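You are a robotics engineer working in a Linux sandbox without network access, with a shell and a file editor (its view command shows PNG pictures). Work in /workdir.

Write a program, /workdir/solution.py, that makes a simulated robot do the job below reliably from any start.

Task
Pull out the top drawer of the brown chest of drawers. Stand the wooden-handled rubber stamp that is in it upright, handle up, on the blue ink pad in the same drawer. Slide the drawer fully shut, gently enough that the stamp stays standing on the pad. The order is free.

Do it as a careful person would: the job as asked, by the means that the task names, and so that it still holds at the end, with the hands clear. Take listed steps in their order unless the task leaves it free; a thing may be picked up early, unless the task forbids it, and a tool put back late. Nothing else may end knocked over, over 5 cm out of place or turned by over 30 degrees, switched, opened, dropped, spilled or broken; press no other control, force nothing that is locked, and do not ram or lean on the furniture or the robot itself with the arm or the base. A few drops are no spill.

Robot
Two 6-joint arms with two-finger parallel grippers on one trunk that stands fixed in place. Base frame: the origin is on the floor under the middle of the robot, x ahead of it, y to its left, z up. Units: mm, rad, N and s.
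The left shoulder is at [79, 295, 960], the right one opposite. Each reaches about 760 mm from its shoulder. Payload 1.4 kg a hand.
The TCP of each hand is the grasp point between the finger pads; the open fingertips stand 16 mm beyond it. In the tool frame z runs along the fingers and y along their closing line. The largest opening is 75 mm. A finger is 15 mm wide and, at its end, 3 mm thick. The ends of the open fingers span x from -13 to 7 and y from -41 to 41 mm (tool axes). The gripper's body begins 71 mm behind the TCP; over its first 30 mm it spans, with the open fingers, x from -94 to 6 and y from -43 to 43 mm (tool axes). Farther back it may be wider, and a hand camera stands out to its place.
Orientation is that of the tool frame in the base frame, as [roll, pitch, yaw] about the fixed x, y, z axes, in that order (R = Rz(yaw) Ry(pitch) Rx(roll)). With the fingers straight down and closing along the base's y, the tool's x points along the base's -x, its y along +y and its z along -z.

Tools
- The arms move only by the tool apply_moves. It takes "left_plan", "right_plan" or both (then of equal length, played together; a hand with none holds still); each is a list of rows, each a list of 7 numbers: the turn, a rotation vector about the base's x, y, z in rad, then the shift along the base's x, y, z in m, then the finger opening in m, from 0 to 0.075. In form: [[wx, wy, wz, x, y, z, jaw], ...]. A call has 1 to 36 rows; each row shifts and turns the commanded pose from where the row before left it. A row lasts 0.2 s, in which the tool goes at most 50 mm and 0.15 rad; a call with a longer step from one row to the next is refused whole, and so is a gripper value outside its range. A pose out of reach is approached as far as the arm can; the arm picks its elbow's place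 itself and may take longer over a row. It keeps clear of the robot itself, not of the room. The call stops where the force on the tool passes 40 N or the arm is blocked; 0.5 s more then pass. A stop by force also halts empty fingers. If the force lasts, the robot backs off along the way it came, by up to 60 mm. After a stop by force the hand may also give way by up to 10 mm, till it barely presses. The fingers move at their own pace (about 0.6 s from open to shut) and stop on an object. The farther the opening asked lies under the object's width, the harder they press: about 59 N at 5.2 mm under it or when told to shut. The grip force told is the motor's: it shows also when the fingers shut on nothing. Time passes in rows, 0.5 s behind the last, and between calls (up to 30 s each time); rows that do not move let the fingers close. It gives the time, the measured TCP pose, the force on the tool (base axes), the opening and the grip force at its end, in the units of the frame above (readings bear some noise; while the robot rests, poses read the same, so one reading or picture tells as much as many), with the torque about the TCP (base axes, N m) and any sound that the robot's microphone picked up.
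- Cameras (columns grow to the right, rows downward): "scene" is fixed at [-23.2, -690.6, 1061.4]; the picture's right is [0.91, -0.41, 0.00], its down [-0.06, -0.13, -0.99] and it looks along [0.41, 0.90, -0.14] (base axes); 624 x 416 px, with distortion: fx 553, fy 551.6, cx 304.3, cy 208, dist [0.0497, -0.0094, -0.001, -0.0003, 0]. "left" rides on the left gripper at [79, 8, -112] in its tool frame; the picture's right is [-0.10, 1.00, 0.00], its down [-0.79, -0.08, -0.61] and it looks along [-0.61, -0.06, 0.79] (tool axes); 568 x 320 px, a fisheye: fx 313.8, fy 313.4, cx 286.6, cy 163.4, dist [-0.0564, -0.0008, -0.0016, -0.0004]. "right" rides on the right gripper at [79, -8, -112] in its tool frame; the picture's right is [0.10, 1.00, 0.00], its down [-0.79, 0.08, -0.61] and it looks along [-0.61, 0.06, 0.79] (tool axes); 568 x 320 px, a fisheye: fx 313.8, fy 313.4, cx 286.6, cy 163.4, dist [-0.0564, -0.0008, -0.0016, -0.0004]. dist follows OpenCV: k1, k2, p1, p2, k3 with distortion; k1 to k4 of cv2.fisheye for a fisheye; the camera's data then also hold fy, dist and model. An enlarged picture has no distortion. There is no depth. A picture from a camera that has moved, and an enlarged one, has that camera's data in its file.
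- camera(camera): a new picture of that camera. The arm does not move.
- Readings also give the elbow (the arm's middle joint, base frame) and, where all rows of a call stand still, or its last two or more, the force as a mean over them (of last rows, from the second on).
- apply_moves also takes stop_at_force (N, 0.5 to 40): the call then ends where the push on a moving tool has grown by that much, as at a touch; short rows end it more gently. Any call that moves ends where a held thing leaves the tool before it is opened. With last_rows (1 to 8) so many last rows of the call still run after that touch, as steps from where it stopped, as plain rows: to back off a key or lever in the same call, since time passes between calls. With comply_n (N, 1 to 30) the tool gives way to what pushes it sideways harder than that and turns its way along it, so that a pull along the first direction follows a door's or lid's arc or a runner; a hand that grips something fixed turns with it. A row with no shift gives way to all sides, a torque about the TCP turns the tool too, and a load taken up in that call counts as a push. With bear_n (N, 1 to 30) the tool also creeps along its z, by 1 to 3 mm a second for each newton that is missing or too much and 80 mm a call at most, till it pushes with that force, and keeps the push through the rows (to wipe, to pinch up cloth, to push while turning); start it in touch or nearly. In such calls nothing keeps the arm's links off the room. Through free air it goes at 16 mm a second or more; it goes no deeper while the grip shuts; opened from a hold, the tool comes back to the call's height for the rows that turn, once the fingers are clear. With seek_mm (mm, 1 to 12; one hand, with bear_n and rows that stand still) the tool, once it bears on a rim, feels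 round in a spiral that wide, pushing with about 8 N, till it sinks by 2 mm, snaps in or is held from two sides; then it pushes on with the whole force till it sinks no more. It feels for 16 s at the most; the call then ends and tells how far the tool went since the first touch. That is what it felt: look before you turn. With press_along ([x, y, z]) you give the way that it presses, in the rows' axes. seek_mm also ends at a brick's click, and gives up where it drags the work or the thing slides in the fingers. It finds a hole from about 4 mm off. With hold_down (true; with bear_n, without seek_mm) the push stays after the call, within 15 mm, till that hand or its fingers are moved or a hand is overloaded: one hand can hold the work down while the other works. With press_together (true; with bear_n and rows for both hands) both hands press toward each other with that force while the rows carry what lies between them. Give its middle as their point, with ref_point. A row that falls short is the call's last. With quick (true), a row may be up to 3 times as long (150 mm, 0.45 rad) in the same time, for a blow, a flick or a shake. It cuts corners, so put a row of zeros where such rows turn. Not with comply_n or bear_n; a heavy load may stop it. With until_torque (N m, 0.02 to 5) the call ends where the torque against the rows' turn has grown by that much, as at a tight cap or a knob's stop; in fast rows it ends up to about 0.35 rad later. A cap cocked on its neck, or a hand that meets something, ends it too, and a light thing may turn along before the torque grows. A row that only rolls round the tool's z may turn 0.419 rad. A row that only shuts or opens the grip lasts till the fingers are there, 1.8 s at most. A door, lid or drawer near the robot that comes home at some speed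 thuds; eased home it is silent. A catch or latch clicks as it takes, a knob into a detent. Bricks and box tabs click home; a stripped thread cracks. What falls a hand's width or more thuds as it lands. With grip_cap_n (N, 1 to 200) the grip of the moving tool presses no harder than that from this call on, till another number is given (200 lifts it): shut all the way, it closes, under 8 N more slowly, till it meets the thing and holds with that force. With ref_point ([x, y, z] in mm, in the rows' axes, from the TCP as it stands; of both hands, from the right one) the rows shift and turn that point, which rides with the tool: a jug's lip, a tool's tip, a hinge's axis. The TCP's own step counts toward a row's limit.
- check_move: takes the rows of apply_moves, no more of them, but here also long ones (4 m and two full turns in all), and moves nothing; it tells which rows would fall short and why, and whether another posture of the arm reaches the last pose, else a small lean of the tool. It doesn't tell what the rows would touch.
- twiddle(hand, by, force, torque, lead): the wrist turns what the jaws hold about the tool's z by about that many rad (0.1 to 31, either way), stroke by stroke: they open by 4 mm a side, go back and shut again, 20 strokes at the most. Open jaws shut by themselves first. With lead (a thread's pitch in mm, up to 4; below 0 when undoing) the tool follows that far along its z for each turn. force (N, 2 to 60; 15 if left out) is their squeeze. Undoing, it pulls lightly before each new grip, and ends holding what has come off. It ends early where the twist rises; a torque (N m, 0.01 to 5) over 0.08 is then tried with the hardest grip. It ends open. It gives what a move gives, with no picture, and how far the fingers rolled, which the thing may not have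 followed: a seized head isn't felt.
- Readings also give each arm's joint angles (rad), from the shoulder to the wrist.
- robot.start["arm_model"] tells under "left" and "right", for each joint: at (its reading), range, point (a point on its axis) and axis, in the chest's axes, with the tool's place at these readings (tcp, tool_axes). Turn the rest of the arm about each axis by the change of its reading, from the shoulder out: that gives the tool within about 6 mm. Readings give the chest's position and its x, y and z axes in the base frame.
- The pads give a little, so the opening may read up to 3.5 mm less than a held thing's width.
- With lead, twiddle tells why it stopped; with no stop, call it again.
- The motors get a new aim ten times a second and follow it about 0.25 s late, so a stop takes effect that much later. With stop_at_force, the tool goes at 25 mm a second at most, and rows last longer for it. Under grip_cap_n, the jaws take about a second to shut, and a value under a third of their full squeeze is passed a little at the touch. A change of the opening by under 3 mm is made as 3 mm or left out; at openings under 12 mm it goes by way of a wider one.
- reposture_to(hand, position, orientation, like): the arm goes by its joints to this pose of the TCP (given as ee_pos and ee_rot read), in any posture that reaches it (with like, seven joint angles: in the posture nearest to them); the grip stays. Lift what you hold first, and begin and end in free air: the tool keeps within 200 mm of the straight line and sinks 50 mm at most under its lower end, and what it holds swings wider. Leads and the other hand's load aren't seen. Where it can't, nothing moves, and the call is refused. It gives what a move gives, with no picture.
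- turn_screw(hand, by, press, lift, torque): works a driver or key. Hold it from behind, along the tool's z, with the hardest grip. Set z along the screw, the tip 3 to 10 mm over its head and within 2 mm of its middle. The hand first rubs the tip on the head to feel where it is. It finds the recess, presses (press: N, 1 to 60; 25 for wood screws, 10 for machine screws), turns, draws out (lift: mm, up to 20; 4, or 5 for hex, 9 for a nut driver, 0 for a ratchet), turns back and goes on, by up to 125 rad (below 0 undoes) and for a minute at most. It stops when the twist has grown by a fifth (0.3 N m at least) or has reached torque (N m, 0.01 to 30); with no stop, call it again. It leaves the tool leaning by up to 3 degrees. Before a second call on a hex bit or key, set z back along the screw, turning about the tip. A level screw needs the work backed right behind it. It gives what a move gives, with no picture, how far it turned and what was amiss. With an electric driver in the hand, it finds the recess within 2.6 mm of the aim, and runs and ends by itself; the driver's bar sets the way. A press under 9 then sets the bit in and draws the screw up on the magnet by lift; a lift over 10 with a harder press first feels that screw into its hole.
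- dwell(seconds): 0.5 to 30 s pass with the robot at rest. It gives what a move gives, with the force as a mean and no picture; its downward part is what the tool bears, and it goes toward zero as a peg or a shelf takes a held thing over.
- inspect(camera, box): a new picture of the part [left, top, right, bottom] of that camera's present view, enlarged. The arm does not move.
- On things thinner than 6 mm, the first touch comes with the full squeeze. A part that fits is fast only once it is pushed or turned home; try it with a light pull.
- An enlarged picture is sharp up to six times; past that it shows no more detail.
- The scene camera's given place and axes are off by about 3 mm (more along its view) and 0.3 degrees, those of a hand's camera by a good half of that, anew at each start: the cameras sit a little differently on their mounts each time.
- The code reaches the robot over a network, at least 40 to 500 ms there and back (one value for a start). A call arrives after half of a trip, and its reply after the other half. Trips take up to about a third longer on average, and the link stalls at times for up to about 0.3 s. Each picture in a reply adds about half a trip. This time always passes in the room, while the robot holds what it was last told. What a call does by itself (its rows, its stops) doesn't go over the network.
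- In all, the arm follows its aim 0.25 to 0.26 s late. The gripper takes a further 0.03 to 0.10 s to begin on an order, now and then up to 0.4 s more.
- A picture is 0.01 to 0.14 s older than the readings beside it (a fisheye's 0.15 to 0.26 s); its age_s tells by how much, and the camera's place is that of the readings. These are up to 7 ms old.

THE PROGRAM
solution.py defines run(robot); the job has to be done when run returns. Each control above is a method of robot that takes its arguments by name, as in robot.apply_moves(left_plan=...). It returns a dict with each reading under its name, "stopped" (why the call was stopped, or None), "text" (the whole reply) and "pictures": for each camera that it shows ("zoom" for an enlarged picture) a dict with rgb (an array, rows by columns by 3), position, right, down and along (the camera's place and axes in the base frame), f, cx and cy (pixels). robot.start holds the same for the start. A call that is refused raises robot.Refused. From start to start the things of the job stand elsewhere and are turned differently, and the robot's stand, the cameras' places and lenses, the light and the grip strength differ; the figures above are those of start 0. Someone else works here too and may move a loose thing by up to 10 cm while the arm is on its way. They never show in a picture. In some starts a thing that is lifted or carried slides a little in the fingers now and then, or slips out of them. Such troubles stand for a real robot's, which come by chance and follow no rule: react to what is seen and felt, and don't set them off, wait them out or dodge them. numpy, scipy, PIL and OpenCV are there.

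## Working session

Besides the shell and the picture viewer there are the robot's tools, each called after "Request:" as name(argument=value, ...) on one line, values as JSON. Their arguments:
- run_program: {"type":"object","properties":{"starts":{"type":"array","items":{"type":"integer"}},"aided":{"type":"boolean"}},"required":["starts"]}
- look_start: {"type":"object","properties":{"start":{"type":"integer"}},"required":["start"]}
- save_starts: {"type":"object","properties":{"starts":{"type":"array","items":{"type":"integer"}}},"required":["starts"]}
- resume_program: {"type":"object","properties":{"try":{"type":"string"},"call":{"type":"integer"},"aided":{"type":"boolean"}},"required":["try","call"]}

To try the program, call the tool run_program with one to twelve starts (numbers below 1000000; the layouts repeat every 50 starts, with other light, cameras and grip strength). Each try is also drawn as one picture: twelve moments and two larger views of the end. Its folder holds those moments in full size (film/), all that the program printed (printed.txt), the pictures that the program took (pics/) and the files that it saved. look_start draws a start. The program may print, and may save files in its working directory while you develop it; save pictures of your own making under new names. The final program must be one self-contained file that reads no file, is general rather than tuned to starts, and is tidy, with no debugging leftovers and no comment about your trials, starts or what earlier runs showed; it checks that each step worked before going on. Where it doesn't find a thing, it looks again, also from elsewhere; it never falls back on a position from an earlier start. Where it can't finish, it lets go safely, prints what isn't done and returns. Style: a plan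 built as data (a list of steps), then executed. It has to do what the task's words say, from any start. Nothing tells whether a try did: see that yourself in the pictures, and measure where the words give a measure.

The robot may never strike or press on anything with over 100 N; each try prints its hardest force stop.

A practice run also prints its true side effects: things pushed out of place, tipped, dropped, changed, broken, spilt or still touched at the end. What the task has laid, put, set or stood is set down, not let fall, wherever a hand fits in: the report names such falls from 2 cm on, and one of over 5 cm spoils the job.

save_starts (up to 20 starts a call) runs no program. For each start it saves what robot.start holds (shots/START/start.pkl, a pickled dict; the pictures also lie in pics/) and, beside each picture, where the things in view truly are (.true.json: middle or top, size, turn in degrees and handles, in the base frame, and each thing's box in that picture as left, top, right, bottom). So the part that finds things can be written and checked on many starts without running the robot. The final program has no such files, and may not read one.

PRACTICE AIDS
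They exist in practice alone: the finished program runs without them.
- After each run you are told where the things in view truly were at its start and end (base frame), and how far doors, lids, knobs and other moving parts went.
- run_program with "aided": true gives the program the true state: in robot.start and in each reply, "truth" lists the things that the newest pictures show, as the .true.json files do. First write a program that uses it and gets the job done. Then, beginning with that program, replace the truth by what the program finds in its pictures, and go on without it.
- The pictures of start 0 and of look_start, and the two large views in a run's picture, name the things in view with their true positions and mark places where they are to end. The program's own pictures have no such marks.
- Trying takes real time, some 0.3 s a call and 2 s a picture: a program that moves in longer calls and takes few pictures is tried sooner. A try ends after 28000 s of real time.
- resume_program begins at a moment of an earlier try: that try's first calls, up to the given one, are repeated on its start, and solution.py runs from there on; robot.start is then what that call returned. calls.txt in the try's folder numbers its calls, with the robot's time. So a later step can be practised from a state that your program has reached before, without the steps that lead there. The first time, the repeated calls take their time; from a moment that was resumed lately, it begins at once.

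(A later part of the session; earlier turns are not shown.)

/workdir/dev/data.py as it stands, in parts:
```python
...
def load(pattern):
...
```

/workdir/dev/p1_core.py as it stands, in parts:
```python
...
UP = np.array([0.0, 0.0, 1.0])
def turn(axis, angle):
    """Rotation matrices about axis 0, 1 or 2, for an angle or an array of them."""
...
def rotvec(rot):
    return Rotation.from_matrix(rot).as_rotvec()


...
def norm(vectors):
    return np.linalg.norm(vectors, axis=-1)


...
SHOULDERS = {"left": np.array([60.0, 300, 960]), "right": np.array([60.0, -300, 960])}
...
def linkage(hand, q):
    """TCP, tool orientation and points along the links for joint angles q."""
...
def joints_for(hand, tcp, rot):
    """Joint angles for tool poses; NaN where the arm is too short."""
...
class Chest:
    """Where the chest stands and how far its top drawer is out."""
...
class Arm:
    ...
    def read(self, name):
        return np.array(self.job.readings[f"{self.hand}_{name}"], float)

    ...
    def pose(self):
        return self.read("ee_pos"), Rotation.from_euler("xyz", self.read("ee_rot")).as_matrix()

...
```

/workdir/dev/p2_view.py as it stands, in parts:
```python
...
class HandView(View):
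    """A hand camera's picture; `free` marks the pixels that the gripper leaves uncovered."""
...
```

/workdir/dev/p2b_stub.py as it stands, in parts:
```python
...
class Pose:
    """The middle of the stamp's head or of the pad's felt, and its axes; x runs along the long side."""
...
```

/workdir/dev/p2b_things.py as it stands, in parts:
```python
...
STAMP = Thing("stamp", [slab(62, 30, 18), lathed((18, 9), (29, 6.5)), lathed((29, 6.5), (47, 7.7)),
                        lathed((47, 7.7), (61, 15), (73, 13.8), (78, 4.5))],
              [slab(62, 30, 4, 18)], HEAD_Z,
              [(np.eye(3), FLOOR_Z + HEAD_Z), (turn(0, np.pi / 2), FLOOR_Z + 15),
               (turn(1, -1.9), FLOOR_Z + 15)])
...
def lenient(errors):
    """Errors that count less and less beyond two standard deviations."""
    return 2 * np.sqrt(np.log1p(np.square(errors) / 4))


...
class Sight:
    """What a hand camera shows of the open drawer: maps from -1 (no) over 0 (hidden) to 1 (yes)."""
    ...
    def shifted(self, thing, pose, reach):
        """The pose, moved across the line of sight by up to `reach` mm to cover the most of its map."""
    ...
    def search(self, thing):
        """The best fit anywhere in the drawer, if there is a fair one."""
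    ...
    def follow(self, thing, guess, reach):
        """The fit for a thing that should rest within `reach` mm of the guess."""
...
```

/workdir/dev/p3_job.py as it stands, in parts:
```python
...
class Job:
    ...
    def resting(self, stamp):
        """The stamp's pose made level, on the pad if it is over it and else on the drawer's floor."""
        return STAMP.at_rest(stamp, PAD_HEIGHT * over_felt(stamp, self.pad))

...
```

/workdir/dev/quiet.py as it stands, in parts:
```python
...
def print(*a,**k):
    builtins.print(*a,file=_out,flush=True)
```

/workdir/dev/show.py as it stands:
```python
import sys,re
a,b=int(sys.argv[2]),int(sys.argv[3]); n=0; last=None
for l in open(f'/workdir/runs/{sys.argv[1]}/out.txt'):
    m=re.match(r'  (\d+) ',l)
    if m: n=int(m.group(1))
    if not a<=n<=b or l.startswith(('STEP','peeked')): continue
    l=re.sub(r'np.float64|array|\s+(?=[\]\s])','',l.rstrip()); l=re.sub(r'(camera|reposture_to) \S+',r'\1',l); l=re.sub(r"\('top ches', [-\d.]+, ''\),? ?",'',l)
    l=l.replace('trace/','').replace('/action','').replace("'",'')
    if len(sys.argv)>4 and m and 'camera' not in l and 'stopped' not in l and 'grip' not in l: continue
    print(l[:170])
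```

```bash
cd /workdir/dev && python show.py 041_start537 25 140 s | head -150
```

```text
force 14.3 335.4
force 15.0 344.0
force 15.8 351.9
force 16.4 361.1
force 17.3 368.5
force 19.0 370.2
 34 t=93 r grip/release/move_drawer n=2 at [ 373.1 -138.4 892.8] off [-4.3 -1.8 -0.6] F [ 1.1 0.6 -0.4] w 74.5
STATE [684. -62.8 -1.4 343.] False
 37 camera [(size sta, [550.0, -163.0, 808.0], 0), (ink pad, [643.0, 148.0, 777.0], 0)]
seen {stamp: m0.91 s0.99 o0.3, ink pad: m0.83 s1.00 o2.1}
 40 camera [(size sta, [550.0, -163.0, 808.0], 0), (ink pad, [643.0, 148.0, 777.0], 0)]
seen {ink pad: m0.91 s1.00 o3.4}
 42 camera [(size sta, [550.0, -163.0, 808.0], 0), (ink pad, [643.0, 148.0, 777.0], 0)]
seen {stamp: m0.86 s0.86 o1.0, ink pad: m0.95 s1.00 o3.8}
 45 camera [(size sta, [550.0, -163.0, 808.0], 0), (ink pad, [643.0, 148.0, 777.0], 0)]
seen {stamp: m0.95 s0.97 o0.5}
STATE [684. -62.8 -1.4 343.] (([-129.7, -104.1, 835.]), -18) (([-56.5, 221.2, 782.5]), 45) [ -89.8 -198.9 805.]
move left pad z [ 0.5 -0.7 -0.5] [ 0.8 0.4 -0.5] [-56.5 221.2 848.5] 19
 48 camera [(size sta, [550.0, -163.0, 808.0], 0), (ink pad, [643.0, 148.0, 777.0], 0)]
follow stamp m0.94 s0.86 o12.1 [ -7.2 -15.1 22.6]
 52 camera [(size sta, [550.0, -163.0, 808.0], 0), (ink pad, [643.0, 148.0, 777.0], 0)]
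follow stamp m0.95 s0.90 o2.1 [ 1. 0.9 -4.1]
 53 t=150 l grip/take_stamp n=2 at [ 542.9 -176.4 854.5] off [ 0. -0.3 -1.5] F [-1.8 1.3 -0.3] w 28.4
 55 camera [(size sta, [545.0, -161.0, 833.0], 1), (ink pad, [643.0, 148.0, 777.0], 0)]
held m0.91 s0.88 o1.0 [ 1.2 1.8 -1.3] [-1.1 1.9 3.4]
STATE [684. -62.8 -1.4 343.] (([-138.6, -116. , 879.8]), -21) (([-56.5, 221.2, 782.5]), 45) [ -89.8 -198.9 805.]
move left pad z [ 0.4 -0.7 -0.5] [ 0.8 0.4 -0.5] [-56.5 221.2 848.5] 19
 57 camera [(size sta, [586.0, -5.0, 834.0], 2), (ink pad, [643.0, 148.0, 777.0], 0)]
held m0.96 s0.91 o0.6 [ 0.6 -1.6 -1.2] [-2.1 -2.9 0.7]
follow ink pad m0.95 s0.46 o3.5 [ 2.1 11.9 17.7]
move left pad z [ 0.8 -0.3 -0.5] [ 0.8 0.3 -0.5] [-54.6 233.1 848.5] 19
 59 camera [(size sta, [635.0, 171.0, 846.0], 0), (ink pad, [643.0, 148.0, 777.0], 0)]
held m0.97 s0.89 o0.5 [-2.4 -1.1 1.] [0.4 0. 1.1]
follow ink pad m0.00 s0.00 o0.0 [0. 0. 0.]
 71 t=182 l grip/release/put_stamp n=2 at [637. 169.8 867.3] off [-0. 0. -0.] F [-2.3 1.2 -0.1] w 66.4
STATE [684. -62.8 -1.4 343.] (([-54.6, 233.1, 848.5]), 65) (([-54.6, 233.1, 782.5]), 46) [ -89.8 -198.9 805.]
 74 camera [(size sta, [643.0, 176.0, 823.0], 3), (ink pad, [646.0, 148.0, 777.0], 0)]
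follow stamp m0.94 s0.89 o4.5 [21.2 1.5 13.]
follow ink pad m0.92 s0.72 o2.4 [-16.9 -5. 5.8]
STATE [684. -62.8 -1.4 343.] (([-22.3, 233.4, 848.5]), 67) (([-50.2, 229.7, 782.5]), 44) [ -89.8 -198.9 805.]
RESULT [ 22.3 -17.2] 8.7
Could not see that its sole is within the felt: the stamp is too near the felts edge.
move left pad z [ 0.9 0.1 -0.5] [ 0.8 -0.2 -0.5] [-50.2 229.7 848.5] 0
 79 camera [(size sta, [643.0, 176.0, 823.0], 3), (ink pad, [646.0, 148.0, 777.0], 0)]
follow stamp m0.88 s0.72 o7.2 [ 0.1 2.7 18.6]
 83 camera [(size sta, [643.0, 176.0, 823.0], 3), (ink pad, [646.0, 148.0, 777.0], 0)]
follow stamp m0.98 s0.87 o4.3 [-23.3 3.7 -0.]
Could not pick up the stamp: the stamp has moved.
 85 t=217 l grip/release/let_go n=2 at [663.9 171.3 865.1] off [-0. 0. -0.2] F [ 1. -0.7 0.1] w 66.1
 89 camera [(size sta, [643.0, 176.0, 823.0], 3), (ink pad, [646.0, 148.0, 777.0], 0)]
seen {stamp: m0.75 s0.98 o0.5, ink pad: m0.82 s0.69 o0.9}
 92 camera [(size sta, [643.0, 176.0, 823.0], 3), (ink pad, [646.0, 148.0, 777.0], 0)]
seen {stamp: m0.89 s0.95 o4.6, ink pad: m0.80 s0.85 o1.1}
 94 camera [(size sta, [643.0, 176.0, 823.0], 3), (ink pad, [646.0, 148.0, 777.0], 0)]
seen {stamp: m0.90 s0.67 o6.5, ink pad: m0.76 s0.81 o2.1}
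 96 camera [(size sta, [643.0, 176.0, 823.0], 3), (ink pad, [646.0, 148.0, 777.0], 0)]
seen {stamp: m0.83 s0.90 o3.1, ink pad: m0.87 s0.39 o2.7}
STATE [684. -62.8 -1.4 343.] (([ -1. , 233.4, 835.]), 69) (([-46.8, 194.1, 782.5]), 135) [ -95.7 -254.4 805.]
move left pad z [ 0.9 -0.2 -0.5] [ 0.7 0.5 -0.5] [-46.8 194.1 848.5] -19
 98 camera [(size sta, [643.0, 176.0, 823.0], 3), (ink pad, [646.0, 148.0, 777.0], 0)]
follow stamp m0.66 s0.74 o9.9 [ 18.1 -18.5 22.4]
move left pad z [ 0.9 -0. -0.3] [ 0.7 0.7 -0.3] [-46.8 194.1 848.5] -19
 101 camera [(size sta, [643.0, 176.0, 823.0], 3), (ink pad, [646.0, 148.0, 777.0], 0)]
follow stamp m0.62 s0.89 o8.8 [ 5.7 21.1 19.5]
 103 t=284 l glide/take_stamp n=7 at [697. 176. 864.] off [-12.7 2.7 11.6] F [-0.1 0.6 0.5] w 66.1 stopped in row 7 (left hand): the force on the tool passed its limit at
Could not pick up the stamp: the left arm was stopped (stopped in row 7 (left hand): the force on the tool passed its limit at 48 N (the readings are from after the stop)
 106 t=287 l grip/release/let_go n=2 at [697.1 175. 864.2] off [ 0. -0. 0.] F [0.7 0. 0.6] w 66.1
 110 camera [(size sta, [642.0, 176.0, 823.0], 3), (ink pad, [646.0, 147.0, 777.0], 0)]
seen {stamp: m0.79 s0.96 o1.1, ink pad: m0.83 s1.02 o1.7}
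 113 camera [(size sta, [642.0, 176.0, 823.0], 3), (ink pad, [646.0, 147.0, 777.0], 0)]
seen {stamp: m0.89 s0.98 o6.2, ink pad: m0.91 s0.76 o0.2}
 115 camera [(size sta, [642.0, 176.0, 823.0], 3), (ink pad, [646.0, 147.0, 777.0], 0)]
seen {stamp: m0.93 s0.87 o3.0, ink pad: m0.92 s1.10 o1.4}
 117 camera [(size sta, [642.0, 176.0, 823.0], 3), (ink pad, [646.0, 147.0, 777.0], 0)]
seen {stamp: m0.84 s0.90 o0.7, ink pad: m0.88 s0.78 o1.0}
STATE [684. -62.8 -1.4 343.] (([ -8.4, 221.9, 835.]), 69) (([-54.4, 226. , 782.5]), 44) [ -80. -240.4 805.]
move left pad z [ 0.9 0. -0.5] [ 0.8 -0.4 -0.5] [-54.4 226. 848.5] 0
 119 camera [(size sta, [642.0, 176.0, 823.0], 3), (ink pad, [646.0, 147.0, 777.0], 0)]
follow stamp m0.67 s0.77 o11.2 [23.8 18.1 24.]
move left pad z [ 0.9 0.2 -0.3] [ 0.9 -0.2 -0.3] [-54.4 226. 848.5] 0
 123 camera [(size sta, [643.0, 176.0, 823.0], 3), (ink pad, [646.0, 147.0, 777.0], 0)]
follow stamp m0.62 s0.95 o8.3 [ 1.7 8.7 20.3]
 125 t=344 l glide/take_stamp n=6 at [680.8 180.8 859.9] off [-23. -4.4 6.8] F [11.9 -5.1 0.1] w 65.8 stopped in row 6 (left hand): the force on the tool passed its limit
Could not pick up the stamp: the left arm was stopped (stopped in row 6 (left hand): the force on the tool passed its limit at 74 N (the readings are from after the stop)
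 128 t=347 l grip/release/let_go n=2 at [682.3 181. 862.3] off [0. 0. 0.] F [-3.8 1.4 0.1] w 65.8
 132 camera [(size sta, [642.0, 176.0, 823.0], 3), (ink pad, [646.0, 148.0, 777.0], 0)]
seen {stamp: m0.91 s0.92 o3.8, ink pad: m0.85 s1.00 o1.6}
 135 camera [(size sta, [642.0, 176.0, 823.0], 3), (ink pad, [646.0, 148.0, 777.0], 0)]
seen {stamp: m0.85 s0.60 o0.3, ink pad: m0.81 s0.66 o0.3}
 138 camera [(size sta, [642.0, 176.0, 823.0], 3), (ink pad, [646.0, 148.0, 777.0], 0)]
seen {stamp: m0.88 s0.61 o1.1, ink pad: m0.87 s0.84 o0.9}
 140 camera [(size sta, [642.0, 176.0, 823.0], 3), (ink pad, [646.0, 148.0, 777.0], 0)]
seen {stamp: m0.83 s0.99 o1.3, ink pad: m0.89 s0.79 o1.5}
STATE [684. -62.8 -1.4 343.] (([ -2.4, 220.2, 835.]), 70) (([-48.6, 223. , 782.5]), 44) [ -89.3 -236.1 805.]
move left pad z [ 0.9 -0. -0.5] [ 0.8 -0.2 -0.5] [-48.6 223. 848.5] 10
```

```bash
cd /workdir/dev && cat plan.py && python - <<'E'
import pickle
L=pickle.load(open('/workdir/runs/041_start537/log.pkl','rb'))
tag,r,st=L[47]
print(tag); print(r.keys()); 
for t in r['truth']: print(t)
print({k:v for k,v in r['pictures']['left'].items() if k!='rgb'})
E
ls /workdir/runs | tail -60 | tr '\n' ' '
```

```text
import pickle,time,sys,json,glob
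src=''.join(open('/workdir/dev/'+f).read() for f in ('p1_core.py','p2_view.py','p2a_chest.py','p2b_things.py','p3_job.py'))
exec(src)
np.set_printoptions(precision=1,suppress=True,linewidth=170)
LAY={int(k):v for k,v in json.load(open('/workdir/dev/layouts2.json')).items() if k!='done'}
class R: pass
START=pickle.load(open('/workdir/shots/0/start.pkl','rb'))
def make(i,out=None):
    L=LAY[i]; c,s,p,t=L['chest'],L['size stamp'],L['ink pad'],L['tape measure']
    r=R(); r.start=dict(START)
    for h in SHOULDERS:
        tcp,rot,_=linkage(h,PARKED)
    job=Job(r); ch=Chest(c[0],c[1],np.radians(c[2])); job.chest=ch=replace(ch,out=out or ch.free_travel())
    for h in SHOULDERS:
        tcp,rot,_=linkage(h,PARKED); r.start[h+'_ee_pos']=tcp; r.start[h+'_ee_rot']=Rotation.from_matrix(rot).as_euler('xyz')
    job.stamp=Pose(ch.to_base([s[0]-ch.out,s[1],835]),turn(2,np.radians(s[2]+c[2])))
    Rp=turn(2,np.radians(p[2]+c[2])); job.pad=Pose(ch.to_base([p[0]-ch.out,p[1],FLOOR_Z+PAD_HEIGHT])+Rp@[0,-36,0],Rp)
    job.tape=ch.to_base([t[0]-ch.out,t[1],805])
    return job
picture/look/see_stamp/take_stamp/action
dict_keys(['stopped', 'text', 'taken', 'truth', 'pictures'])
{'name': 'top chest drawer', 'centre': [512.0, -50.0, 810.0], 'handles': [[342.0, 151.0, 831.0], [342.0, -251.0, 831.0]], 'moves': 'slides', 'axis': [-1.0, 0.0, 0.0], 'now': 343.0, 'shut_open': [0.0, 343.0]}
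{'name': 'size stamp', 'centre': [550.0, -163.0, 808.0], 'size': [62.0, 30.0, 78.0], 'yaw': -14.0, 'tilt': 0, 'foot_top_z': [769.0, 847.0]}
{'name': 'ink pad', 'centre': [643.0, 148.0, 777.0], 'size': [110.0, 144.0, 16.0], 'yaw': -132.0, 'tilt': 0, 'foot_top_z': [769.0, 785.0]}
{'name': 'tape measure', 'centre': [598.0, -300.0, 803.0], 'size': [72.0, 32.0, 67.0], 'yaw': -70.0, 'tilt': 1, 'foot_top_z': [769.0, 836.0]}
{'name': 'index card', 'centre': [820.0, -130.0, 951.0], 'size': [127.0, 76.0, 2.0], 'yaw': -90.0, 'tilt': 0, 'foot_top_z': [950.0, 952.0]}
{'name': 'heel strap', 'centre': [750.0, 140.0, 1015.0], 'handles': [[766.0, 160.0, 1016.0]], 'moves': 'turns', 'axis': [0.0, 0.0, 1.0], 'pivot': [770.0, 115.0, 1009.0], 'now': 0.0, 'shut_open': [0.0, 150.0]}
{'name': 'marker pen', 'centre': [780.0, -320.0, 959.0], 'size': [135.0, 20.0, 18.0], 'yaw': -80.0, 'tilt': 0, 'foot_top_z': [950.0, 968.0]}
{'name': 'left finished sandal', 'centre': [800.0, 141.0, 991.0], 'size': [153.0, 73.0, 82.0], 'yaw': 0.0, 'tilt': 0, 'foot_top_z': [950.0, 1032.0]}
{'name': 'second chest drawer', 'centre': [854.0, -50.0, 604.0], 'handles': [[685.0, 151.0, 633.0], [685.0, -251.0, 633.0]], 'moves': 'slides', 'axis': [-1.0, 0.0, 0.0], 'now': 0.0, 'shut_open': [0.0, 343.0]}
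{'name': 'heel strap', 'centre': [750.0, 230.0, 1015.0], 'handles': [[766.0, 210.0, 1016.0]], 'moves': 'turns', 'axis': [0.0, 0.0, -1.0], 'pivot': [770.0, 254.0, 1009.0], 'now': 0.0, 'shut_open': [0.0, 150.0]}
{'name': 'right finished sandal', 'centre': [800.0, 229.0, 991.0], 'size': [153.0, 73.0, 82.0], 'yaw': 0.0, 'tilt': 0, 'foot_top_z': [950.0, 1032.0]}
{'position': array([448.8,  17.9, 861.3]), 'right': array([0.8748, 0.4768, 0.0854]), 'down': array([-0.1379,  0.0761,  0.9875]), 'along': array([ 0.4643, -0.8757,  0.1324]), 'f': 313.8, 'cx': 286.6, 'cy': 163.4, 'fy': 313.4, 'dist': array([-0.0564, -0.0008, -0.0016, -0.0004]), 'model': 'fisheye', 'age_s': 0.153}
031_start423 031_start454 032_start30 032_start31 032_start32 032_start33 032_start34 032_start35 033_start33 033_start83 034_start36 034_start37 034_start38 034_start39 034_start40 034_start41 034_start42 035_start42 036_start1 036_start13 036_start17 036_start24 036_start27 036_start4 036_start42 036_start5 037_start177 037_start25 037_start37 037_start41 037_start42 037_start52 038_start104 038_start133 038_start37 038_start87 038_start91 039_start133 039_start37 039_start404 039_start87 040_start43 040_start44 040_start45 040_start46 040_start47 040_start48 040_start49 041_start47 041_start514 041_start516 041_start530 041_start531 041_start532 041_start533 041_start534 041_start537 041_start542 041_start583 041_start597 
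```

```bash
cd /workdir/dev && nproc && cat > t73.py <<'E'
from plan import *
from multiprocessing import Pool
cv2.setNumThreads(1)
def work(f):
    rows=[]
    try: L=pickle.load(open(f,'rb'))
    except Exception: return rows
    last=None
    for i,(tag,r,st) in enumerate(L):
        if 'left_ee_pos' in r: last=r
        if not tag.startswith('picture/look') or st['held'] or last is None: continue
        t=[t for t in r.get('truth',[]) if t['name']=='size stamp']
        if not t or t[0].get('tilt',0)>4: continue
        h=[k for k in r['pictures']][0]
        tcp=np.array(last[h+'_ee_pos']); rot=Rotation.from_euler('xyz',last[h+'_ee_rot']).as_matrix()
        view=HandView(r['pictures'][h],tcp,rot,last[h+'_grip_width'])
        true=Pose(np.array(t[0]['centre'])+27*UP,turn(2,np.radians(t[0]['yaw'])))
        try:
            s=Sight(view,Chest(*st['chest']),true if 'see_stamp' in tag else None)
            D=norm(true.place-view.place)
            prior=lambda p: np.r_[(norm(p.place-view.place)-D)/3, rotvec(p.rot@true.rot.T)/0.07]
            fit=s.fit(STAMP,s.shifted(STAMP,true,45),prior,450)
        except Exception as e: continue
        if fit.match>0.75 and fit.shown>0.5:
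            rows.append((f.split('/')[-2],i+1,h,tag.split('/')[2],tcp,rot,view.place,true.place,fit.pose.place-true.place,rotvec(fit.pose.rot@true.rot.T)))
    return rows
if __name__=='__main__':
    fs=sorted(glob.glob('/workdir/runs/0[2-4]*_start*/log.pkl'))
    with Pool(4) as p: rows=sum(p.map(work,fs,1),[])
    pickle.dump(rows,open('sag2.pkl','wb')); print(len(rows))
E
time OMP_NUM_THREADS=1 python t73.py
```

```text
2
1048
real	4m2.103s
user	7m44.537s
sys	0m4.836s
```

```bash
cd /workdir/dev && cat > t74.py <<'E'
from plan import *
rows=pickle.load(open('sag2.pkl','rb'))
F=[];Y=[];K=[];S=[]
for run,i,h,kind,tcp,rot,eye,place,e,spin in rows:
    q=joints_for(h,tcp,rot); _,_,links=linkage(h,q)
    sh=SHOULDERS[h]; rad=turn(2,q[0])[:,0]
    r=lambda p:(p-sh)@rad
    com=tcp+rot@[-30,0,-110]
    elbow=links[1]; wrist=links[5]
    F.append([1,r(tcp),r(place),r(com),r(elbow),r(wrist),r(eye),norm((place-tcp)[:2]),norm((place-sh)[:2]),norm((tcp-sh)[:2]),norm((eye-sh)[:2]),norm((com-sh)[:2]),rot[:,2]@rad])
    Y.append([e[2],e@rad,e@np.cross(UP,rad),np.degrees(spin@np.cross(UP,rad))]); K.append(kind); S.append(run.split('start')[1]+h)
F=np.array(F);Y=np.array(Y);K=np.array(K)
print(Counter(K),len(set(S)))
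one,rt,rp,rc,re,rw,rey,dh,dp,dt,de,dc,tl=F.T
def fit(name,*cols):
    A=np.array(cols).T
    c=np.linalg.lstsq(A,Y[:,0],rcond=None)[0]; res=Y[:,0]-A@c
    print(name,np.array2string(c,precision=4),'rms',[ (k,np.sqrt((res[K==k]**2).mean()).round(1)) for k in set(K)], 'far mean', res[dp>560].mean().round(1), res[dp>560].std().round(1))
    return res
print('none',[(k,Y[K==k,0].mean().round(1),np.sqrt((Y[K==k,0]**2).mean()).round(1)) for k in set(K)])
fit('dt',one,dt); fit('dp',one,dp); fit('dp,dt',one,dp,dt); fit('dp clip',(dp-450).clip(0)); fit('dt clip',(dt-450).clip(0)); res=fit('phys',one,rp*rc/1e4,(rp-re)*(rc-re)/1e4,(rp-rw)*(rc-rw)/1e4,rp,rp-re,rp-rw)
fit('dp,tilt',one,dp,tl)
for lo in range(200,750,50):
    m=(dp>=lo)&(dp<lo+50)
    if m.any(): print(lo,m.sum(),len(set(np.array(S)[m])),'mean',Y[m].mean(0),'sd',Y[m].std(0), 'near',Y[m&(K=='see_stamp'),0].mean().round(1),Y[m&(K=='see_stamp'),0].std().round(1))
E
python t74.py 2>&1 | sed 's/np.float64//g; s/np.str_//g'
```

```text
Counter({('see_stamp'): 396, ('look_closely'): 334, ('survey'): 318}) 149
none [(('survey'), (-2.2), (13.1)), (('see_stamp'), (3.2), (9.3)), (('look_closely'), (0.7), (5.7))]
dt [-17.0854   0.0411] rms [(('survey'), (13.0)), (('see_stamp'), (7.1)), (('look_closely'), (5.4))] far mean 3.9 10.3
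dp [-18.6755   0.0393] rms [(('survey'), (12.7)), (('see_stamp'), (7.5)), (('look_closely'), (6.0))] far mean 2.5 11.1
dp,dt [-21.697    0.0205   0.0284] rms [(('survey'), (12.6)), (('see_stamp'), (7.0)), (('look_closely'), (5.7))] far mean 2.3 10.4
dp clip [0.0394] rms [(('survey'), (12.9)), (('see_stamp'), (7.0)), (('look_closely'), (5.9))] far mean 1.5 11.1
dt clip [0.0667] rms [(('survey'), (13.0)), (('see_stamp'), (6.5)), (('look_closely'), (5.7))] far mean 2.1 10.7
phys [10.3326  1.3135 -1.2496  3.7138 -0.0877  0.0366  0.0408] rms [(('survey'), (12.2)), (('see_stamp'), (6.3)), (('look_closely'), (6.0))] far mean 1.0 10.4
dp,tilt [-11.9583   0.0218   8.5412] rms [(('survey'), (12.8)), (('see_stamp'), (6.9)), (('look_closely'), (5.9))] far mean 2.3 10.3
250 6 1 mean [ 1.2 10.  10.3 -3.3] sd [ 2.3 11.6  6.1  1.5] near 0.9 0.2
300 23 9 mean [ 0.2 -4.3  3.3  3.1] sd [2.5 2.4 3.  1. ] near 1.0 2.5
350 97 26 mean [ 0.2 -1.   1.2  1.2] sd [4.2 4.3 4.5 1.9] near 0.4 2.3
400 161 36 mean [-0.4 -1.   0.4  1.1] sd [5.2 5.7 4.  1.9] near 0.6 3.1
450 336 63 mean [-3.7 -2.3 -2.  -0.5] sd [10.4  9.   7.4  2.1] near -2.1 7.2
500 172 41 mean [ 0.7  1.8 -0.2  0.2] sd [6.5 6.7 5.6 1.8] near 3.6 3.1
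550 95 23 mean [ 7.2  3.1 -3.1 -1.5] sd [11.4  8.2  5.8  2.9] near 11.3 8.1
600 60 15 mean [ 6.   2.5 -2.7 -0.7] sd [10.2  8.1  5.2  3.6] near 9.6 6.3
650 81 19 mean [10.6 -0.2 -4.3 -1.5] sd [10.4  4.6  6.4  3.1] near 15.8 9.2
700 13 8 mean [-0.7 -1.7 -1.2  2.2] sd [3.  1.6 3.1 1.6] near 1.1 0.9
```

```bash
cd /workdir/dev && cat > t75.py <<'E'
from plan import *
from multiprocessing import Pool
cv2.setNumThreads(1)
V={'A':(0,0,0),'B':(0.07,0.04,0),'C':(0,0.08,0),'D':(0.07,0.06,1)}
def work(f):
    rows=[]
    try: L=pickle.load(open(f,'rb'))
    except Exception: return rows
    last=None
    for i,(tag,r,st) in enumerate(L):
        if 'left_ee_pos' in r: last=r; ltag=tag
        if not tag.startswith('picture/look') or st['held'] or last is None or not st['stamp']: continue
        kind='first' if 'see_stamp' in tag and 'come_near' in ltag else 'check' if 'check_stamp' in tag else None
        if not kind: continue
        t=[t for t in r.get('truth',[]) if t['name']=='size stamp']
        if not t or t[0].get('tilt',0)>4: continue
        h=[k for k in r['pictures']][0]
        tcp=np.array(last[h+'_ee_pos']); rot=Rotation.from_euler('xyz',last[h+'_ee_rot']).as_matrix()
        dt=norm((tcp-SHOULDERS[h])[:2])
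        if dt<470: continue
        view=HandView(r['pictures'][h],tcp,rot,last[h+'_grip_width'])
        true=np.array(t[0]['centre'])+27*UP; guess=Pose(*st['stamp'])
        if norm(guess.place-true)>60: continue
        s=Sight(view,Chest(*st['chest']),guess if kind=='first' else None); out=[]
        for a,b,c in V.values():
            def level(resting):
                def errors(pose):
                    doubt=norm([4,0.04*norm((pose.place-tcp)[:2]),b*(dt-450)])
                    z=((pose.place-resting.place)[2]-a*(dt-450))/doubt
                    return np.r_[lenient(z) if c else z,(pose.rot[2]-resting.rot[2])/0.045]
                return errors
            s.level=level; fit=s.follow(STAMP,guess,45)
            out+=[norm(fit.pose.place-view.place)-norm(true-view.place)]
        rows.append(out); print(f.split('/')[-2],i+1,kind,int(dt),round(norm(guess.place-view.place)-norm(true-view.place)),np.array(out),round(fit.match,2),flush=True)
    return rows
if __name__=='__main__':
    fs=sorted(glob.glob('/workdir/runs/0[2-4]*_start*/log.pkl'))
    with Pool(2) as p: rows=np.array(sum(p.map(work,fs,1),[]))
    print(rows.mean(0),rows.std(0),abs(rows).max(0))
E
time OMP_NUM_THREADS=1 python t75.py | sort -k3,3 -k4,4n
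```

```text
[5.1 1.4 2.2 0.7] [11.9  5.8  5.5  5.9] [67.7 21.1 20.6 18.3]
038_start37 150 check 471 -3 [3.5 3.1 2.5 0. ] 0.95
037_start42 80 check 472 7 [14.  12.8 14.7 15. ] 0.95
037_start25 80 check 474 0 [-0.  -0.2 -0.1 -0.1] 0.94
041_start542 77 check 474 1 [2.1 1.5 3.2 1.5] 0.85
025_start125 98 check 476 0 [-2.2 -2.8 -2.2 -4.2] 0.9
041_start514 87 check 476 3 [ 4.6  1.3  3.5 -7. ] 0.87
020_start6 64 check 478 -1 [-0.5  0.6 -0.1 -1.8] 0.91
041_start583 56 check 478 1 [-1.6 -4.4 -2.4 -5. ] 0.93
025_start114 82 check 479 3 [5.2 4.7 6.2 4.2] 0.89
030_start375 80 check 480 1 [-0.4 -0.8  0.6 -0.6] 0.92
033_start33 50 check 480 1 [3.3 1.9 3.3 0.7] 0.93
031_start417 116 check 482 0 [3.  1.3 3.1 2.9] 0.91
037_start37 222 check 484 4 [ -5.7  -8.6  -4.  -11.7] 0.99
038_start133 104 check 484 2 [2.7 1.2 2.8 0.7] 0.9
039_start87 97 check 485 1 [3.8 3.4 1.6 1. ] 0.96
025_start129 82 check 491 12 [13.6 13.1 13.8 12.9] 0.9
031_start401 118 check 492 0 [2.7 2.  3.1 2.6] 0.87
027_start217 126 check 495 1 [-0.1 -0.8 -0.2 -0.8] 0.83
038_start37 189 check 496 -8 [5.8 3.6 4.2 3.6] 0.89
024_start73 72 check 497 -4 [2.9 1.9 2.7 2.6] 0.87
023_start20 137 check 504 1 [5.4 5.2 6.  6. ] 0.89
037_start41 72 check 506 -1 [-3.  -5.8 -0.6 -6.4] 0.87
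030_start373 77 check 507 0 [3.2 2.5 4.1 3.5] 0.91
037_start37 190 check 507 0 [ 6.4  4.1 10.2  6.2] 0.88
031_start423 70 check 513 0 [4.  3.  4.5 3.9] 0.88
026_start170 82 check 514 4 [8.9 7.4 8.1 7.9] 0.91
039_start37 289 check 515 2 [-1.6 -3.5 -1.6 -3.1] 0.97
027_start223 80 check 516 1 [3.1 1.2 3.8 1.5] 0.96
024_start50 79 check 523 0 [-2.1 -4.1 -3.4 -3.9] 0.89
041_start537 74 check 528 -5 [6.1 4.8 1.7 1.9] 0.94
038_start91 89 check 536 -1 [-14.5 -13.9  -5.3 -15.1] 0.94
039_start87 132 check 536 6 [7.4 5.  8.3 5.7] 0.91
038_start133 133 check 554 7 [ 0.6 -0.4  1.   0. ] 0.94
033_start33 75 check 559 1 [ 1.7 -1.   0.3 -0.9] 0.89
031_start404 97 check 561 -4 [7.8 7.9 8.9 7.4] 0.81
041_start533 107 check 562 -2 [ 0.9 -0.9  0.7  0.4] 0.99
041_start533 76 check 565 1 [-3.7 -5.1 -4.5 -5.1] 0.94
033_start83 103 check 571 -1 [ 1.6 -0.   0.1 -0.3] 0.91
039_start133 115 check 571 4 [ 0.2 -1.7 -1.2 -1.9] 0.92
038_start104 104 check 577 -5 [-4.5 -6.  -4.9 -5. ] 0.87
026_start154 105 check 578 -9 [-1.7 -2.4 -1.9 -1.7] 0.91
031_start304 65 check 579 -7 [  4.2 -11.5   4.3 -11. ] 0.86
039_start404 108 check 580 -5 [-4.3 -3.7 -3.3 -4. ] 0.9
041_start583 93 check 580 1 [-1.3 -3.5 -2.9 -3.5] 0.81
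039_start404 75 check 582 -8 [1.2 1.  1.4 0.7] 0.88
022_start4 63 check 589 -5 [4.  2.5 3.4 3. ] 0.88
031_start404 61 check 589 -7 [-0.5 -0.7  1.1 -0. ] 0.9
031_start354 64 check 590 -9 [-2.1 -1.5 -2.3 -2.4] 0.95
031_start454 63 check 592 -7 [ 0.9 -0.7 -0.3 -0.5] 0.89
027_start154 99 check 593 -8 [-0.2  0.1 -0.3  0.7] 0.96
038_start104 80 check 596 -7 [3.6 2.8 3.1 3.4] 0.9
031_start354 96 check 599 -11 [2.  1.1 0.2 0.6] 0.9
031_start304 91 check 600 0 [6.3 5.  6.2 6.1] 0.9
027_start177 128 first 473 6 [-5.8 -7.1 -7.2 -8.2] 0.98
027_start154 38 first 477 27 [ 7.3 -3.2 -2.8 -3.1] 0.87
026_start154 39 first 479 29 [-4.8 -5.  -5.8 -5.4] 0.86
030_start353 59 first 481 -3 [ -8.2 -10.  -10.6  -9.9] 0.96
025_start115 48 first 484 7 [6.6 5.5 6.  5.4] 0.95
041_start47 57 first 490 5 [5.2 3.3 5.1 3.8] 0.9
041_start597 57 first 491 7 [5.1 3.7 5.1 4.6] 0.94
023_start8 260 first 500 -6 [0.5 0.6 0.8 0.6] 0.93
025_start113 51 first 502 -2 [8.7 8.7 8.5 8.9] 0.94
023_start20 109 first 503 7 [2.5 1.1 1.6 1.7] 0.91
037_start25 57 first 503 -2 [-0.1 -0.5 -0.1 -0.7] 0.94
027_start223 93 first 505 1 [4.2 3.8 4.  4. ] 0.92
037_start177 88 first 505 13 [6.6 6.  6.9 4.9] 0.92
022_start21 50 first 508 7 [5.1 5.1 5.  5.1] 0.93
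030_start367 80 first 510 12 [0.9 0.9 1.4 0.6] 0.94
041_start534 53 first 510 -1 [-0.1  0.9  1.3 -1. ] 0.93
026_start171 58 first 516 0 [ 0.7 -0.7  1.5  0. ] 0.92
041_start542 48 first 521 5 [3.9 2.5 3.9 2.5] 0.96
025_start119 47 first 542 -5 [2.8 2.8 3.  2.9] 0.95
024_start67 51 first 549 12 [3.  3.4 3.2 3.4] 0.93
037_start37 195 first 550 2 [-2.3 -4.7  7.  -4.9] 0.96
039_start37 262 first 552 2 [-4.5 -7.4 -6.9 -7.6] 0.99
041_start537 79 first 553 24 [22.7 12.1  6.3 -4.7] 0.93
027_start177 71 first 555 4 [12.1 11.5 11.2 10.7] 0.94
030_start317 49 first 555 9 [2.7 2.9 2.9 2.5] 0.91
039_start87 102 first 556 20 [ 2.   1.   0.4 -0.5] 0.94
027_start217 53 first 559 7 [1.2 0.7 0.4 0.3] 0.9
038_start37 153 first 561 9 [-6.9 -6.9 -6.6 -7.5] 0.91
027_start177 94 first 563 3 [23.5 11.3 20.6 11.2] 0.95
041_start537 191 first 563 35 [24.6 -1.4 -2.3 -2.7] 0.94
031_start417 49 first 565 14 [5.2 5.5 4.8 5.3] 0.94
041_start537 119 first 567 38 [62.4 -3.8 -4.9  7.6] 0.9
041_start537 167 first 567 41 [29.  12.6  0.6  0.7] 0.94
041_start583 61 first 567 1 [-1.9 -3.8 -2.7 -5.1] 0.93
038_start133 107 first 568 1 [5.4 3.2 5.  3.5] 0.93
041_start537 98 first 568 47 [67.7  4.7  4.7 -2.3] 0.94
033_start33 53 first 570 2 [  1.2  -0.1  -1.  -12.9] 0.92
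041_start533 81 first 572 -2 [ -0.8 -12.4 -12.8 -15.8] 0.92
041_start537 145 first 572 46 [62.7 14.7  9.  -1.2] 0.94
027_start177 96 first 583 29 [22.5 21.1 20.4 18.3] 0.94
030_start367 50 first 594 3 [-1.6 -3.6 -1.  -2.8] 0.97
039_start404 80 first 596 -7 [3.4 2.8 2.9 3.8] 0.89
031_start304 70 first 598 -2 [3.2 2.9 1.6 1.9] 0.87
039_start37 98 first 601 -2 [5.1 1.7 2.5 1.8] 0.93
037_start37 50 first 603 1 [3.8 0.6 1.1 0.6] 0.93
037_start37 116 first 604 2 [10.9  3.   9.5  3.7] 0.93
038_start37 73 first 604 -3 [8.  6.1 6.2 5.8] 0.91
039_start37 70 first 605 -2 [8.9 7.4 6.3 5.8] 0.91
041_start537 48 first 605 2 [9.9 4.7 4.4 9.1] 0.94
031_start404 66 first 606 -3 [0.7 0.2 1.3 0.6] 0.9
037_start37 77 first 606 1 [12.  10.8 10.5 10.6] 0.87
038_start37 124 first 606 3 [10.9 -2.9 -4.1 -3.6] 0.93
038_start104 83 first 609 -6 [0.7 0.5 0.1 0.5] 0.89
038_start37 102 first 610 -2 [11.6 10.   9.7  9.2] 0.88
039_start87 72 first 611 -1 [12.3 11.4 11.8 11.6] 0.95
039_start37 220 first 624 13 [-0.6 -1.2 -1.7 -1.4] 0.86
031_start354 67 first 637 -1 [-8.2 -7.9 -7.9 -8.2] 0.88
real	2m25.839s
user	4m40.367s
sys	0m1.442s
```

```bash
cd /workdir/dev && cat > t76.py <<'E'
import glob,re,numpy as np
rows=[]
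for f in sorted(glob.glob('/workdir/runs/0[2-4]*_start*/out.txt')):
    L=open(f).read().splitlines(); kind=None
    for i,l in enumerate(L):
        if l.startswith('hold '): kind=l; first=True
        if kind and kind.startswith('hold rim') and 'glide/take_drawer' in l and first:
            first=False
            off=np.array(re.search(r'off \[(.*?)\]',l).group(1).split(),float)
            nxt=[x for x in L[i+1:i+7] if 'grip/take_drawer' in x or x.startswith('Could')]
            rows.append((off[2],f.split('/')[-2],l.split()[0],kind.split()[-1][:5],(nxt[0][-50:] if nxt else '')))
rows.sort()
print(len(rows),np.percentile([r[0] for r in rows],[0,10,50,80,90]))
for r in rows[-22:]: print(r)
E
python t76.py | sed 's/np.float64//'; grep -n -B12 -A12 "Could" /workdir/runs/041_start542/out.txt | cut -c1-190 | head -60
```

```text
184 [-3.7 -1.7  0.1  1.1  1.7]
((1.6), '036_start1', '47', '343.0', '] off [-7.5  1.8 -1.7] F [-2.9  0.9  2.8] w 30.2  ')
((1.6), '041_start516', '31', '343.0', '] off [-7.   0.9 -2.1] F [ 0.3 -0.2  2.5] w 29.9  ')
((1.7), '025_start116', '29', '343.0', '] off [-6.8  1.4  1.2] F [ 3.7 -0.5  3.3] w 29.9  ')
((1.7), '026_start177', '36', '343.0', '] off [-5.5 -0.1  0.5] F [-5.7  2.6  1.6] w 31.8  ')
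((1.9), '024_start78', '171', '128.6', '] off [ 0.1 -1.5  0.9] F [ 3.1 -0.9  2.6] w 30.2  ')
((2.0), '020_start1', '20', '343.0', '] off [-7.4  0.8 -2.1] F [-1.2  0.1  2.3] w 30.2  ')
((2.0), '023_start20', '31', '343.0', '] off [-3.1 -0.4  0.4] F [-1.5  1.5  1.6] w 30.4  ')
((2.0), '037_start42', '83', '142.9', 'ff [-11.6  -3.9  -0.5] F [-8.3 -1.3  2. ] w 32.8  ')
((2.0), '037_start52', '22', '343.0', '] off [-4.7 -1.5 -1. ] F [ 1.8 -0.6  2.5] w 30.3  ')
((2.2), '036_start27', '49', '250.0', '] off [-7.9  1.3  0.8] F [-7.7  2.8  2.5] w 32.5  ')
((2.4), '022_start27', '35', '343.0', '] off [-3.6 -2.6  0.6] F [-2.8 -2.4  2.6] w 30.6  ')
((2.8), '022_start1', '20', '343.0', '] off [-7.1 -1.4  0.8] F [-1.2 -0.5  2.8] w 30.2  ')
((2.8), '035_start42', '37', '343.0', 'off [ 13.3  -4.4 -13.2] F [ 0.6 -0.9  0.6] w 0.0  ')
((2.8), '039_start37', '293', '228.6', '1.3] off [ 9.8 -0.  -0.7] F [3.9 1.2 0.7] w 30.4  ')
((7.3), '035_start42', '56', '343.0', 'off [  6.5   2.3 -28.7] F [ 2.2 -2.3  0.1] w 0.0  ')
((14.9), '035_start42', '48', '343.0', 'e top drawer: something holds the right hand back.')
((45.8), '041_start531', '186', '343.0', 'e top drawer: something holds the right hand back.')
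((46.2), '041_start531', '207', '343.0', 'he top drawer: something holds the left hand back.')
((46.7), '041_start531', '177', '343.0', 'he top drawer: something holds the left hand back.')
((47.1), '041_start531', '156', '341.8', 'top); the commanded pose is now the measured one).')
((48.2), '041_start531', '196', '343.0', 'e top drawer: something holds the right hand back.')
((49.1), '041_start531', '167', '343.0', 'he top drawer: something holds the left hand back.')
111-  76 t=172 l trace/travel/face n=12 at [439.3  15.2 904.6] off [-2.3  2.1  0.6] F [-5.4  1.9  0.5] w 74.8  
112-  77 camera picture/look/look_closely/check_stamp/action [('top ches', 343.0, ''), ('size sta', [442.0, 39.0, 822.0], 0), ('ink pad', [423.0, 69.0, 777.0], 0)]
113-follow stamp m0.85 s1.00 o0.2 [-4.   3.2 -0.4]
114-follow ink pad m0.98 s0.52 o1.0 [-1.2  0.8 -5.8]
115-STATE [589.2  -3.   -0.2 343. ] (array([-146.3,   47.4,  848.5]), 52) (array([-147.8,   45.1,  782.5]), 33) [-201.2 -112.7  805. ]
116-RESULT [2.5 1.1] -9.1
117-STEP see that its sole is within the felt
118-STATE [589.2  -3.   -0.2 343. ] (array([-146.3,   47.4,  848.5]), 52) (array([-147.8,   45.1,  782.5]), 33) [-201.2 -112.7  805. ]
119-STEP slide the drawer shut
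120-hold rim right [  41.5 -120.   892. ] [ 0.   0.3 -0.9] 142.91666666666669
121-  78 t=178 l trace/park/travel n=19 at [ 224.5  300.3 1069.9] off [-1.1  0.3  1.3] F [ 1.2 -0.2  2. ] w 74.8  
122-  79 t=182 r trace/travel/come_near n=17 at [ 313.7 -148.4  979.2] off [26.5  6.7 -4. ] F [-2.9 -1.1 -1. ] w 75.0  
123:Could not slide the drawer shut: something holds the right hand back.
124-  80 t=186 r trace/park/withdraw n=16 at [ 251.3 -292.9 1065.7] off [25.7  7.1 -2.9] F [1.8 0.8 2.1] w 75.0  
125-STEP slide the drawer shut
126-  81 camera knob_views/locate_drawer/shut_drawer/action/run [('top ches', 343.0, ''), ('size sta', [442.0, 39.0, 822.0], 0), ('ink pad', [423.0, 69.0, 777.0], 0)]
127-  82 camera knob_views/locate_drawer/shut_drawer/action/run [('top ches', 343.0, ''), ('size sta', [442.0, 39.0, 822.0], 0), ('ink pad', [423.0, 69.0, 777.0], 0)]
128-  83 camera knob_views/locate_drawer/shut_drawer/action/run [('top ches', 343.0, ''), ('size sta', [442.0, 39.0, 822.0], 0), ('ink pad', [423.0, 69.0, 777.0], 0)]
129-hold rim left [ 41.5 160.  892. ] [-0.  -0.3 -0.9] 142.91666666666669
130-  84 t=192 l trace/travel/come_near n=16 at [287.4 191.9 982.3] off [-1.   0.7 -0.9] F [-0.1  1.1 -0.3] w 74.8  
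131-  85 t=196 l trace/glide/take_drawer n=14 at [287.  157.9 892. ] off [-1.2 -0.1  0. ] F [1.2 0.8 1.8] w 74.8  
132-  86 t=197 l grip/take_drawer/move_drawer n=2 at [280.4 158.9 890.9] off [-7.8  0.9 -1.1] F [-0.4 -1.2  4.1] w 30.4  
133-  87 t=201 l slide/move_drawer/shut_drawer n=16 at [312.8 160.6 890.6] off [24.6  2.6 -1.4] F [-22.5   0.4  -2.2] w 30.6  
134-  88 t=203 l slide/move_drawer/shut_drawer n=9 at [344.8 160.8 890.5] off [56.6  2.8 -1.5] F [-20.5   0.   -2.5] w 30.6  
135-  89 t=206 l slide/move_drawer/shut_drawer n=9 at [381.9 160.9 890.6] off [93.7  2.9 -1.4] F [-19.9   0.4  -1.3] w 30.6  
```

```bash
cd /workdir/dev && grep -E "^  [0-9]+ t=[0-9]+ r|^hold|^force" /workdir/runs/041_start542/out.txt | cut -c1-170 | head -60
```

```text
  2 t=8 r trace/park/knob_views n=14 at [ 222.7 -300.4 1068.6] off [-2.9 -0.4 -0. ] F [1.  2.6 1.3] w 75.0  
hold knob left [  2. 201. 829.] [ 0.9 -0.  -0.4] 157.20833333333331
hold rim right [  41.5 -160.   892. ] [ 0.1  0.3 -0.9] 343.0
  18 t=48 r trace/travel/come_near n=17 at [ 475.3 -196.7  983.2] off [ 3.2 -1.   0.4] F [-6.8 -1.6 -3.4] w 75.0  
  19 t=49 r settle/come_near/take_drawer n=2 at [ 471.7 -194.1  981. ] off [-0.4  1.6 -1.8] F [ 5.2 -0.3  1. ] w 75.0  
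  20 t=52 r trace/glide/take_drawer n=13 at [ 481.5 -162.1  892.1] off [0.9 0.5 0.1] F [ 0.8 -0.5  0.8] w 75.0  
  21 t=54 r grip/take_drawer/move_drawer n=2 at [ 470.5 -163.5  888.4] off [-10.1  -0.9  -3.6] F [-1.9 -1.2  2.1] w 30.4  
  22 t=58 r slide/move_drawer/open_drawer n=17 at [ 431.8 -160.7  889.1] off [-48.8   1.9  -2.9] F [17.7  1.1  2.7] w 30.8  
  23 t=60 r slide/move_drawer/open_drawer n=9 at [ 392.6 -159.4  889.4] off [-88.    3.2  -2.6] F [17.8 -0.9  2.1] w 30.6  
  24 t=63 r slide/move_drawer/open_drawer n=9 at [ 350.7 -158.5  889.4] off [-129.9    4.1   -2.6] F [16.8 -0.2  0.9] w 30.6  
  25 t=65 r slide/move_drawer/open_drawer n=7 at [ 306.2 -156.5  890.1] off [-174.4    6.1   -1.9] F [18.7 -0.9  1.1] w 30.6  
  26 t=66 r slide/move_drawer/open_drawer n=3 at [ 289.8 -155.9  890.2] off [-190.8    6.7   -1.8] F [18.3 -1.1  3.1] w 30.6  
  27 t=68 r slide/ease_out/move_drawer n=9 at [ 288.5 -155.7  889.7] off [-192.1    6.9   -2.3] F [14.1 -0.6  2.1] w 30.4  
force 16.6 331.5
  28 t=71 r slide/ease_out/move_drawer n=9 at [ 282.2 -155.4  889.5] off [-198.4    7.2   -2.5] F [15.  -1.1  3.4] w 30.1  
force 17.6 337.8
  29 t=73 r slide/ease_out/move_drawer n=8 at [ 270.8 -155.7  889. ] off [-209.8    6.9   -3. ] F [17.   0.3  2.7] w 29.9  
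force 17.8 349.2
  30 t=75 r slide/ease_out/move_drawer n=8 at [ 265.3 -155.8  888.9] off [-215.3    6.8   -3.1] F [21.5  1.3  3.2] w 29.9  
force 18.9 354.7
  31 t=78 r slide/ease_out/move_drawer n=8 at [ 265.3 -155.7  888.8] off [-215.3    6.9   -3.2] F [20.3  0.9  3.3] w 29.9  
force 20.9 354.7
  32 t=80 r slide/ease_out/move_drawer n=9 at [ 265.4 -155.7  888.8] off [-215.2    6.9   -3.2] F [20.7  1.2  2.5] w 29.9  
force 22.9 354.6
  33 t=83 r relax/move_drawer/open_drawer n=13 at [ 277.1 -158.8  889.3] off [-203.5    3.8   -2.7] F [-5.8 -3.8  8.3] w 29.9  
  34 t=85 r grip/release/move_drawer n=2 at [ 289.7 -151.2  886.1] off [12.6  7.6 -3.2] F [-1.1 -0.1  1.3] w 75.0  
  35 t=87 r trace/glide/release n=9 at [ 300.1 -172.6  943.2] off [17.8  6.7 -8.8] F [-1.3  0.8 -2.5] w 75.0  
  36 t=93 r trace/park/travel n=18 at [ 250.5 -293.5 1065.3] off [24.9  6.5 -3.3] F [1.2 2.9 1.4] w 75.0  
  40 t=103 r trace/travel/face n=8 at [ 371.9 -314.2 1017.5] off [24.6  7.1 -3.5] F [-3.6  0.2 -1.3] w 75.0  
  42 t=108 r trace/travel/face n=13 at [457.1 -29.4 913.6] off [27.3  8.8 -2.3] F [-4.6 -4.3 -1.5] w 75.0  
  44 t=112 r trace/travel/face n=8 at [489.6 -95.  889.9] off [24.6  7.  -5.3] F [-7.2 -3.3 -0.9] w 75.0  
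  46 t=120 r trace/park/travel n=19 at [ 247.8 -293.1 1064.3] off [22.2  6.9 -4.3] F [1.4 0.8 3.1] w 75.0  
hold rim right [  41.5 -120.   892. ] [ 0.   0.3 -0.9] 142.91666666666669
  79 t=182 r trace/travel/come_near n=17 at [ 313.7 -148.4  979.2] off [26.5  6.7 -4. ] F [-2.9 -1.1 -1. ] w 75.0  
  80 t=186 r trace/park/withdraw n=16 at [ 251.3 -292.9 1065.7] off [25.7  7.1 -2.9] F [1.8 0.8 2.1] w 75.0  
hold rim left [ 41.5 160.  892. ] [-0.  -0.3 -0.9] 142.91666666666669
hold face left [   9. -120.  830.] [ 1.  -0.  -0.3] 0.0
force -16.7 22.2
force -17.7 18.8
force -18.2 14.2
force -18.5 8.8
force -18.7 3.0
```

```bash
cd /workdir/dev && python - <<'E'
import pickle
L=pickle.load(open('/workdir/runs/041_start542/log.pkl','rb'))
for i in (30,31,32,33):
    tag,r,st=L[i-1]
    print(i,tag,[k for k in r if not k.startswith(('left','right'))]); print(r['text'][:900] if i in (32,33) else '');print()
E
sed -n 30,36p /workdir/runs/041_start542/calls.txt | cut -c1-1200
```

```text
30 command/slide/ease_out/move_drawer/open_drawer ['stopped', 'text', 'clock', 'chest position', 'chest axes', 'truth', 'pictures']


31 command/slide/ease_out/move_drawer/open_drawer ['stopped', 'text', 'clock', 'chest position', 'chest axes', 'truth', 'pictures']


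32 command/slide/ease_out/move_drawer/open_drawer ['stopped', 'text', 'clock', 'chest position', 'chest axes', 'truth', 'pictures']
clock: 80.0
left_ee_pos: [225.7, 300.2, 1070.8]
left_ee_rot: [-3.138, 0.496, 3.141]
left_force: [0.5, -1.2, 2.6]
left_mean force: [1.14, -1.47, 1.97]
left_torque: [0.02, -0.06, 0.04]
left_grip_width: 75.0
left_grasp_force: 0.1
left_joint angles: [-0.005, -0.599, 0.0, 1.892, 1.354, 1.566, -0.005]
left_elbow: [-69.1, 299.0, 1177.9]
right_ee_pos: [265.4, -155.7, 888.8]
right_ee_rot: [-3.116, 0.388, -1.606]
right_force: [20.7, 1.2, 2.5]
right_mean force: [20.63, 0.65, 3.1]
right_torque: [0.03, 0.78, 0.02]
right_grip_width: 29.9
right_grasp_force: 50.9
right_joint angles: [0.55, -0.147, 0.0, 2.323, 0.723, 1.265, -0.944]
right_elbow: [43.9, -310.0, 1221.1]
right joints allow a turn about the tool's z of: [0.0, -1.047]
chest position: [0.5, -0.0, 960.2]
chest axes: [[1.0, 0.0, -0.0005], [0.0, 1.0, 0.0], [0.0005, 0.0, 1.0]]

33 command/relax/move_drawer/open_drawer/action ['stopped', 'text', 'clock', 'chest position', 'chest axes', 'truth', 'pictures']
clock: 83.2
left_ee_pos: [225.6, 300.2, 1070.8]
left_ee_rot: [-3.138, 0.496, 3.141]
left_force: [1.7, -1.3, 2.1]
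left_torque: [0.03, -0.02, 0.08]
left_grip_width: 75.0
left_grasp_force: 0.0
left_joint angles: [-0.005, -0.599, 0.0, 1.892, 1.354, 1.566, -0.005]
left_elbow: [-69.1, 299.0, 1177.9]
right_ee_pos: [277.1, -158.8, 889.3]
right_ee_rot: [-3.082, 0.377, -1.604]
right_force: [-5.8, -3.8, 8.3]
right_torque: [0.19, 0.01, -0.07]
right_grip_width: 29.9
right_grasp_force: 51.2
right_joint angles: [0.531, -0.134, 0.0, 2.311, 0.705, 1.288, -0.96]
right_elbow: [47.1, -307.9, 1222.0]
right joints allow a turn about the tool's z of: [3.316, -1.047]
chest position: [-0.1, -0.1, 960.2]
chest axes: [[1.0, 0.0, 0.0002], [0.0, 1.0, 0.0001], [-0.0002, -0.0001, 1.0]]

30 75.3 s apply_moves
31 77.5 s apply_moves
32 80.0 s apply_moves
33 83.2 s apply_moves
34 84.9 s apply_moves
35 87.3 s apply_moves
36 93.0 s apply_moves
```

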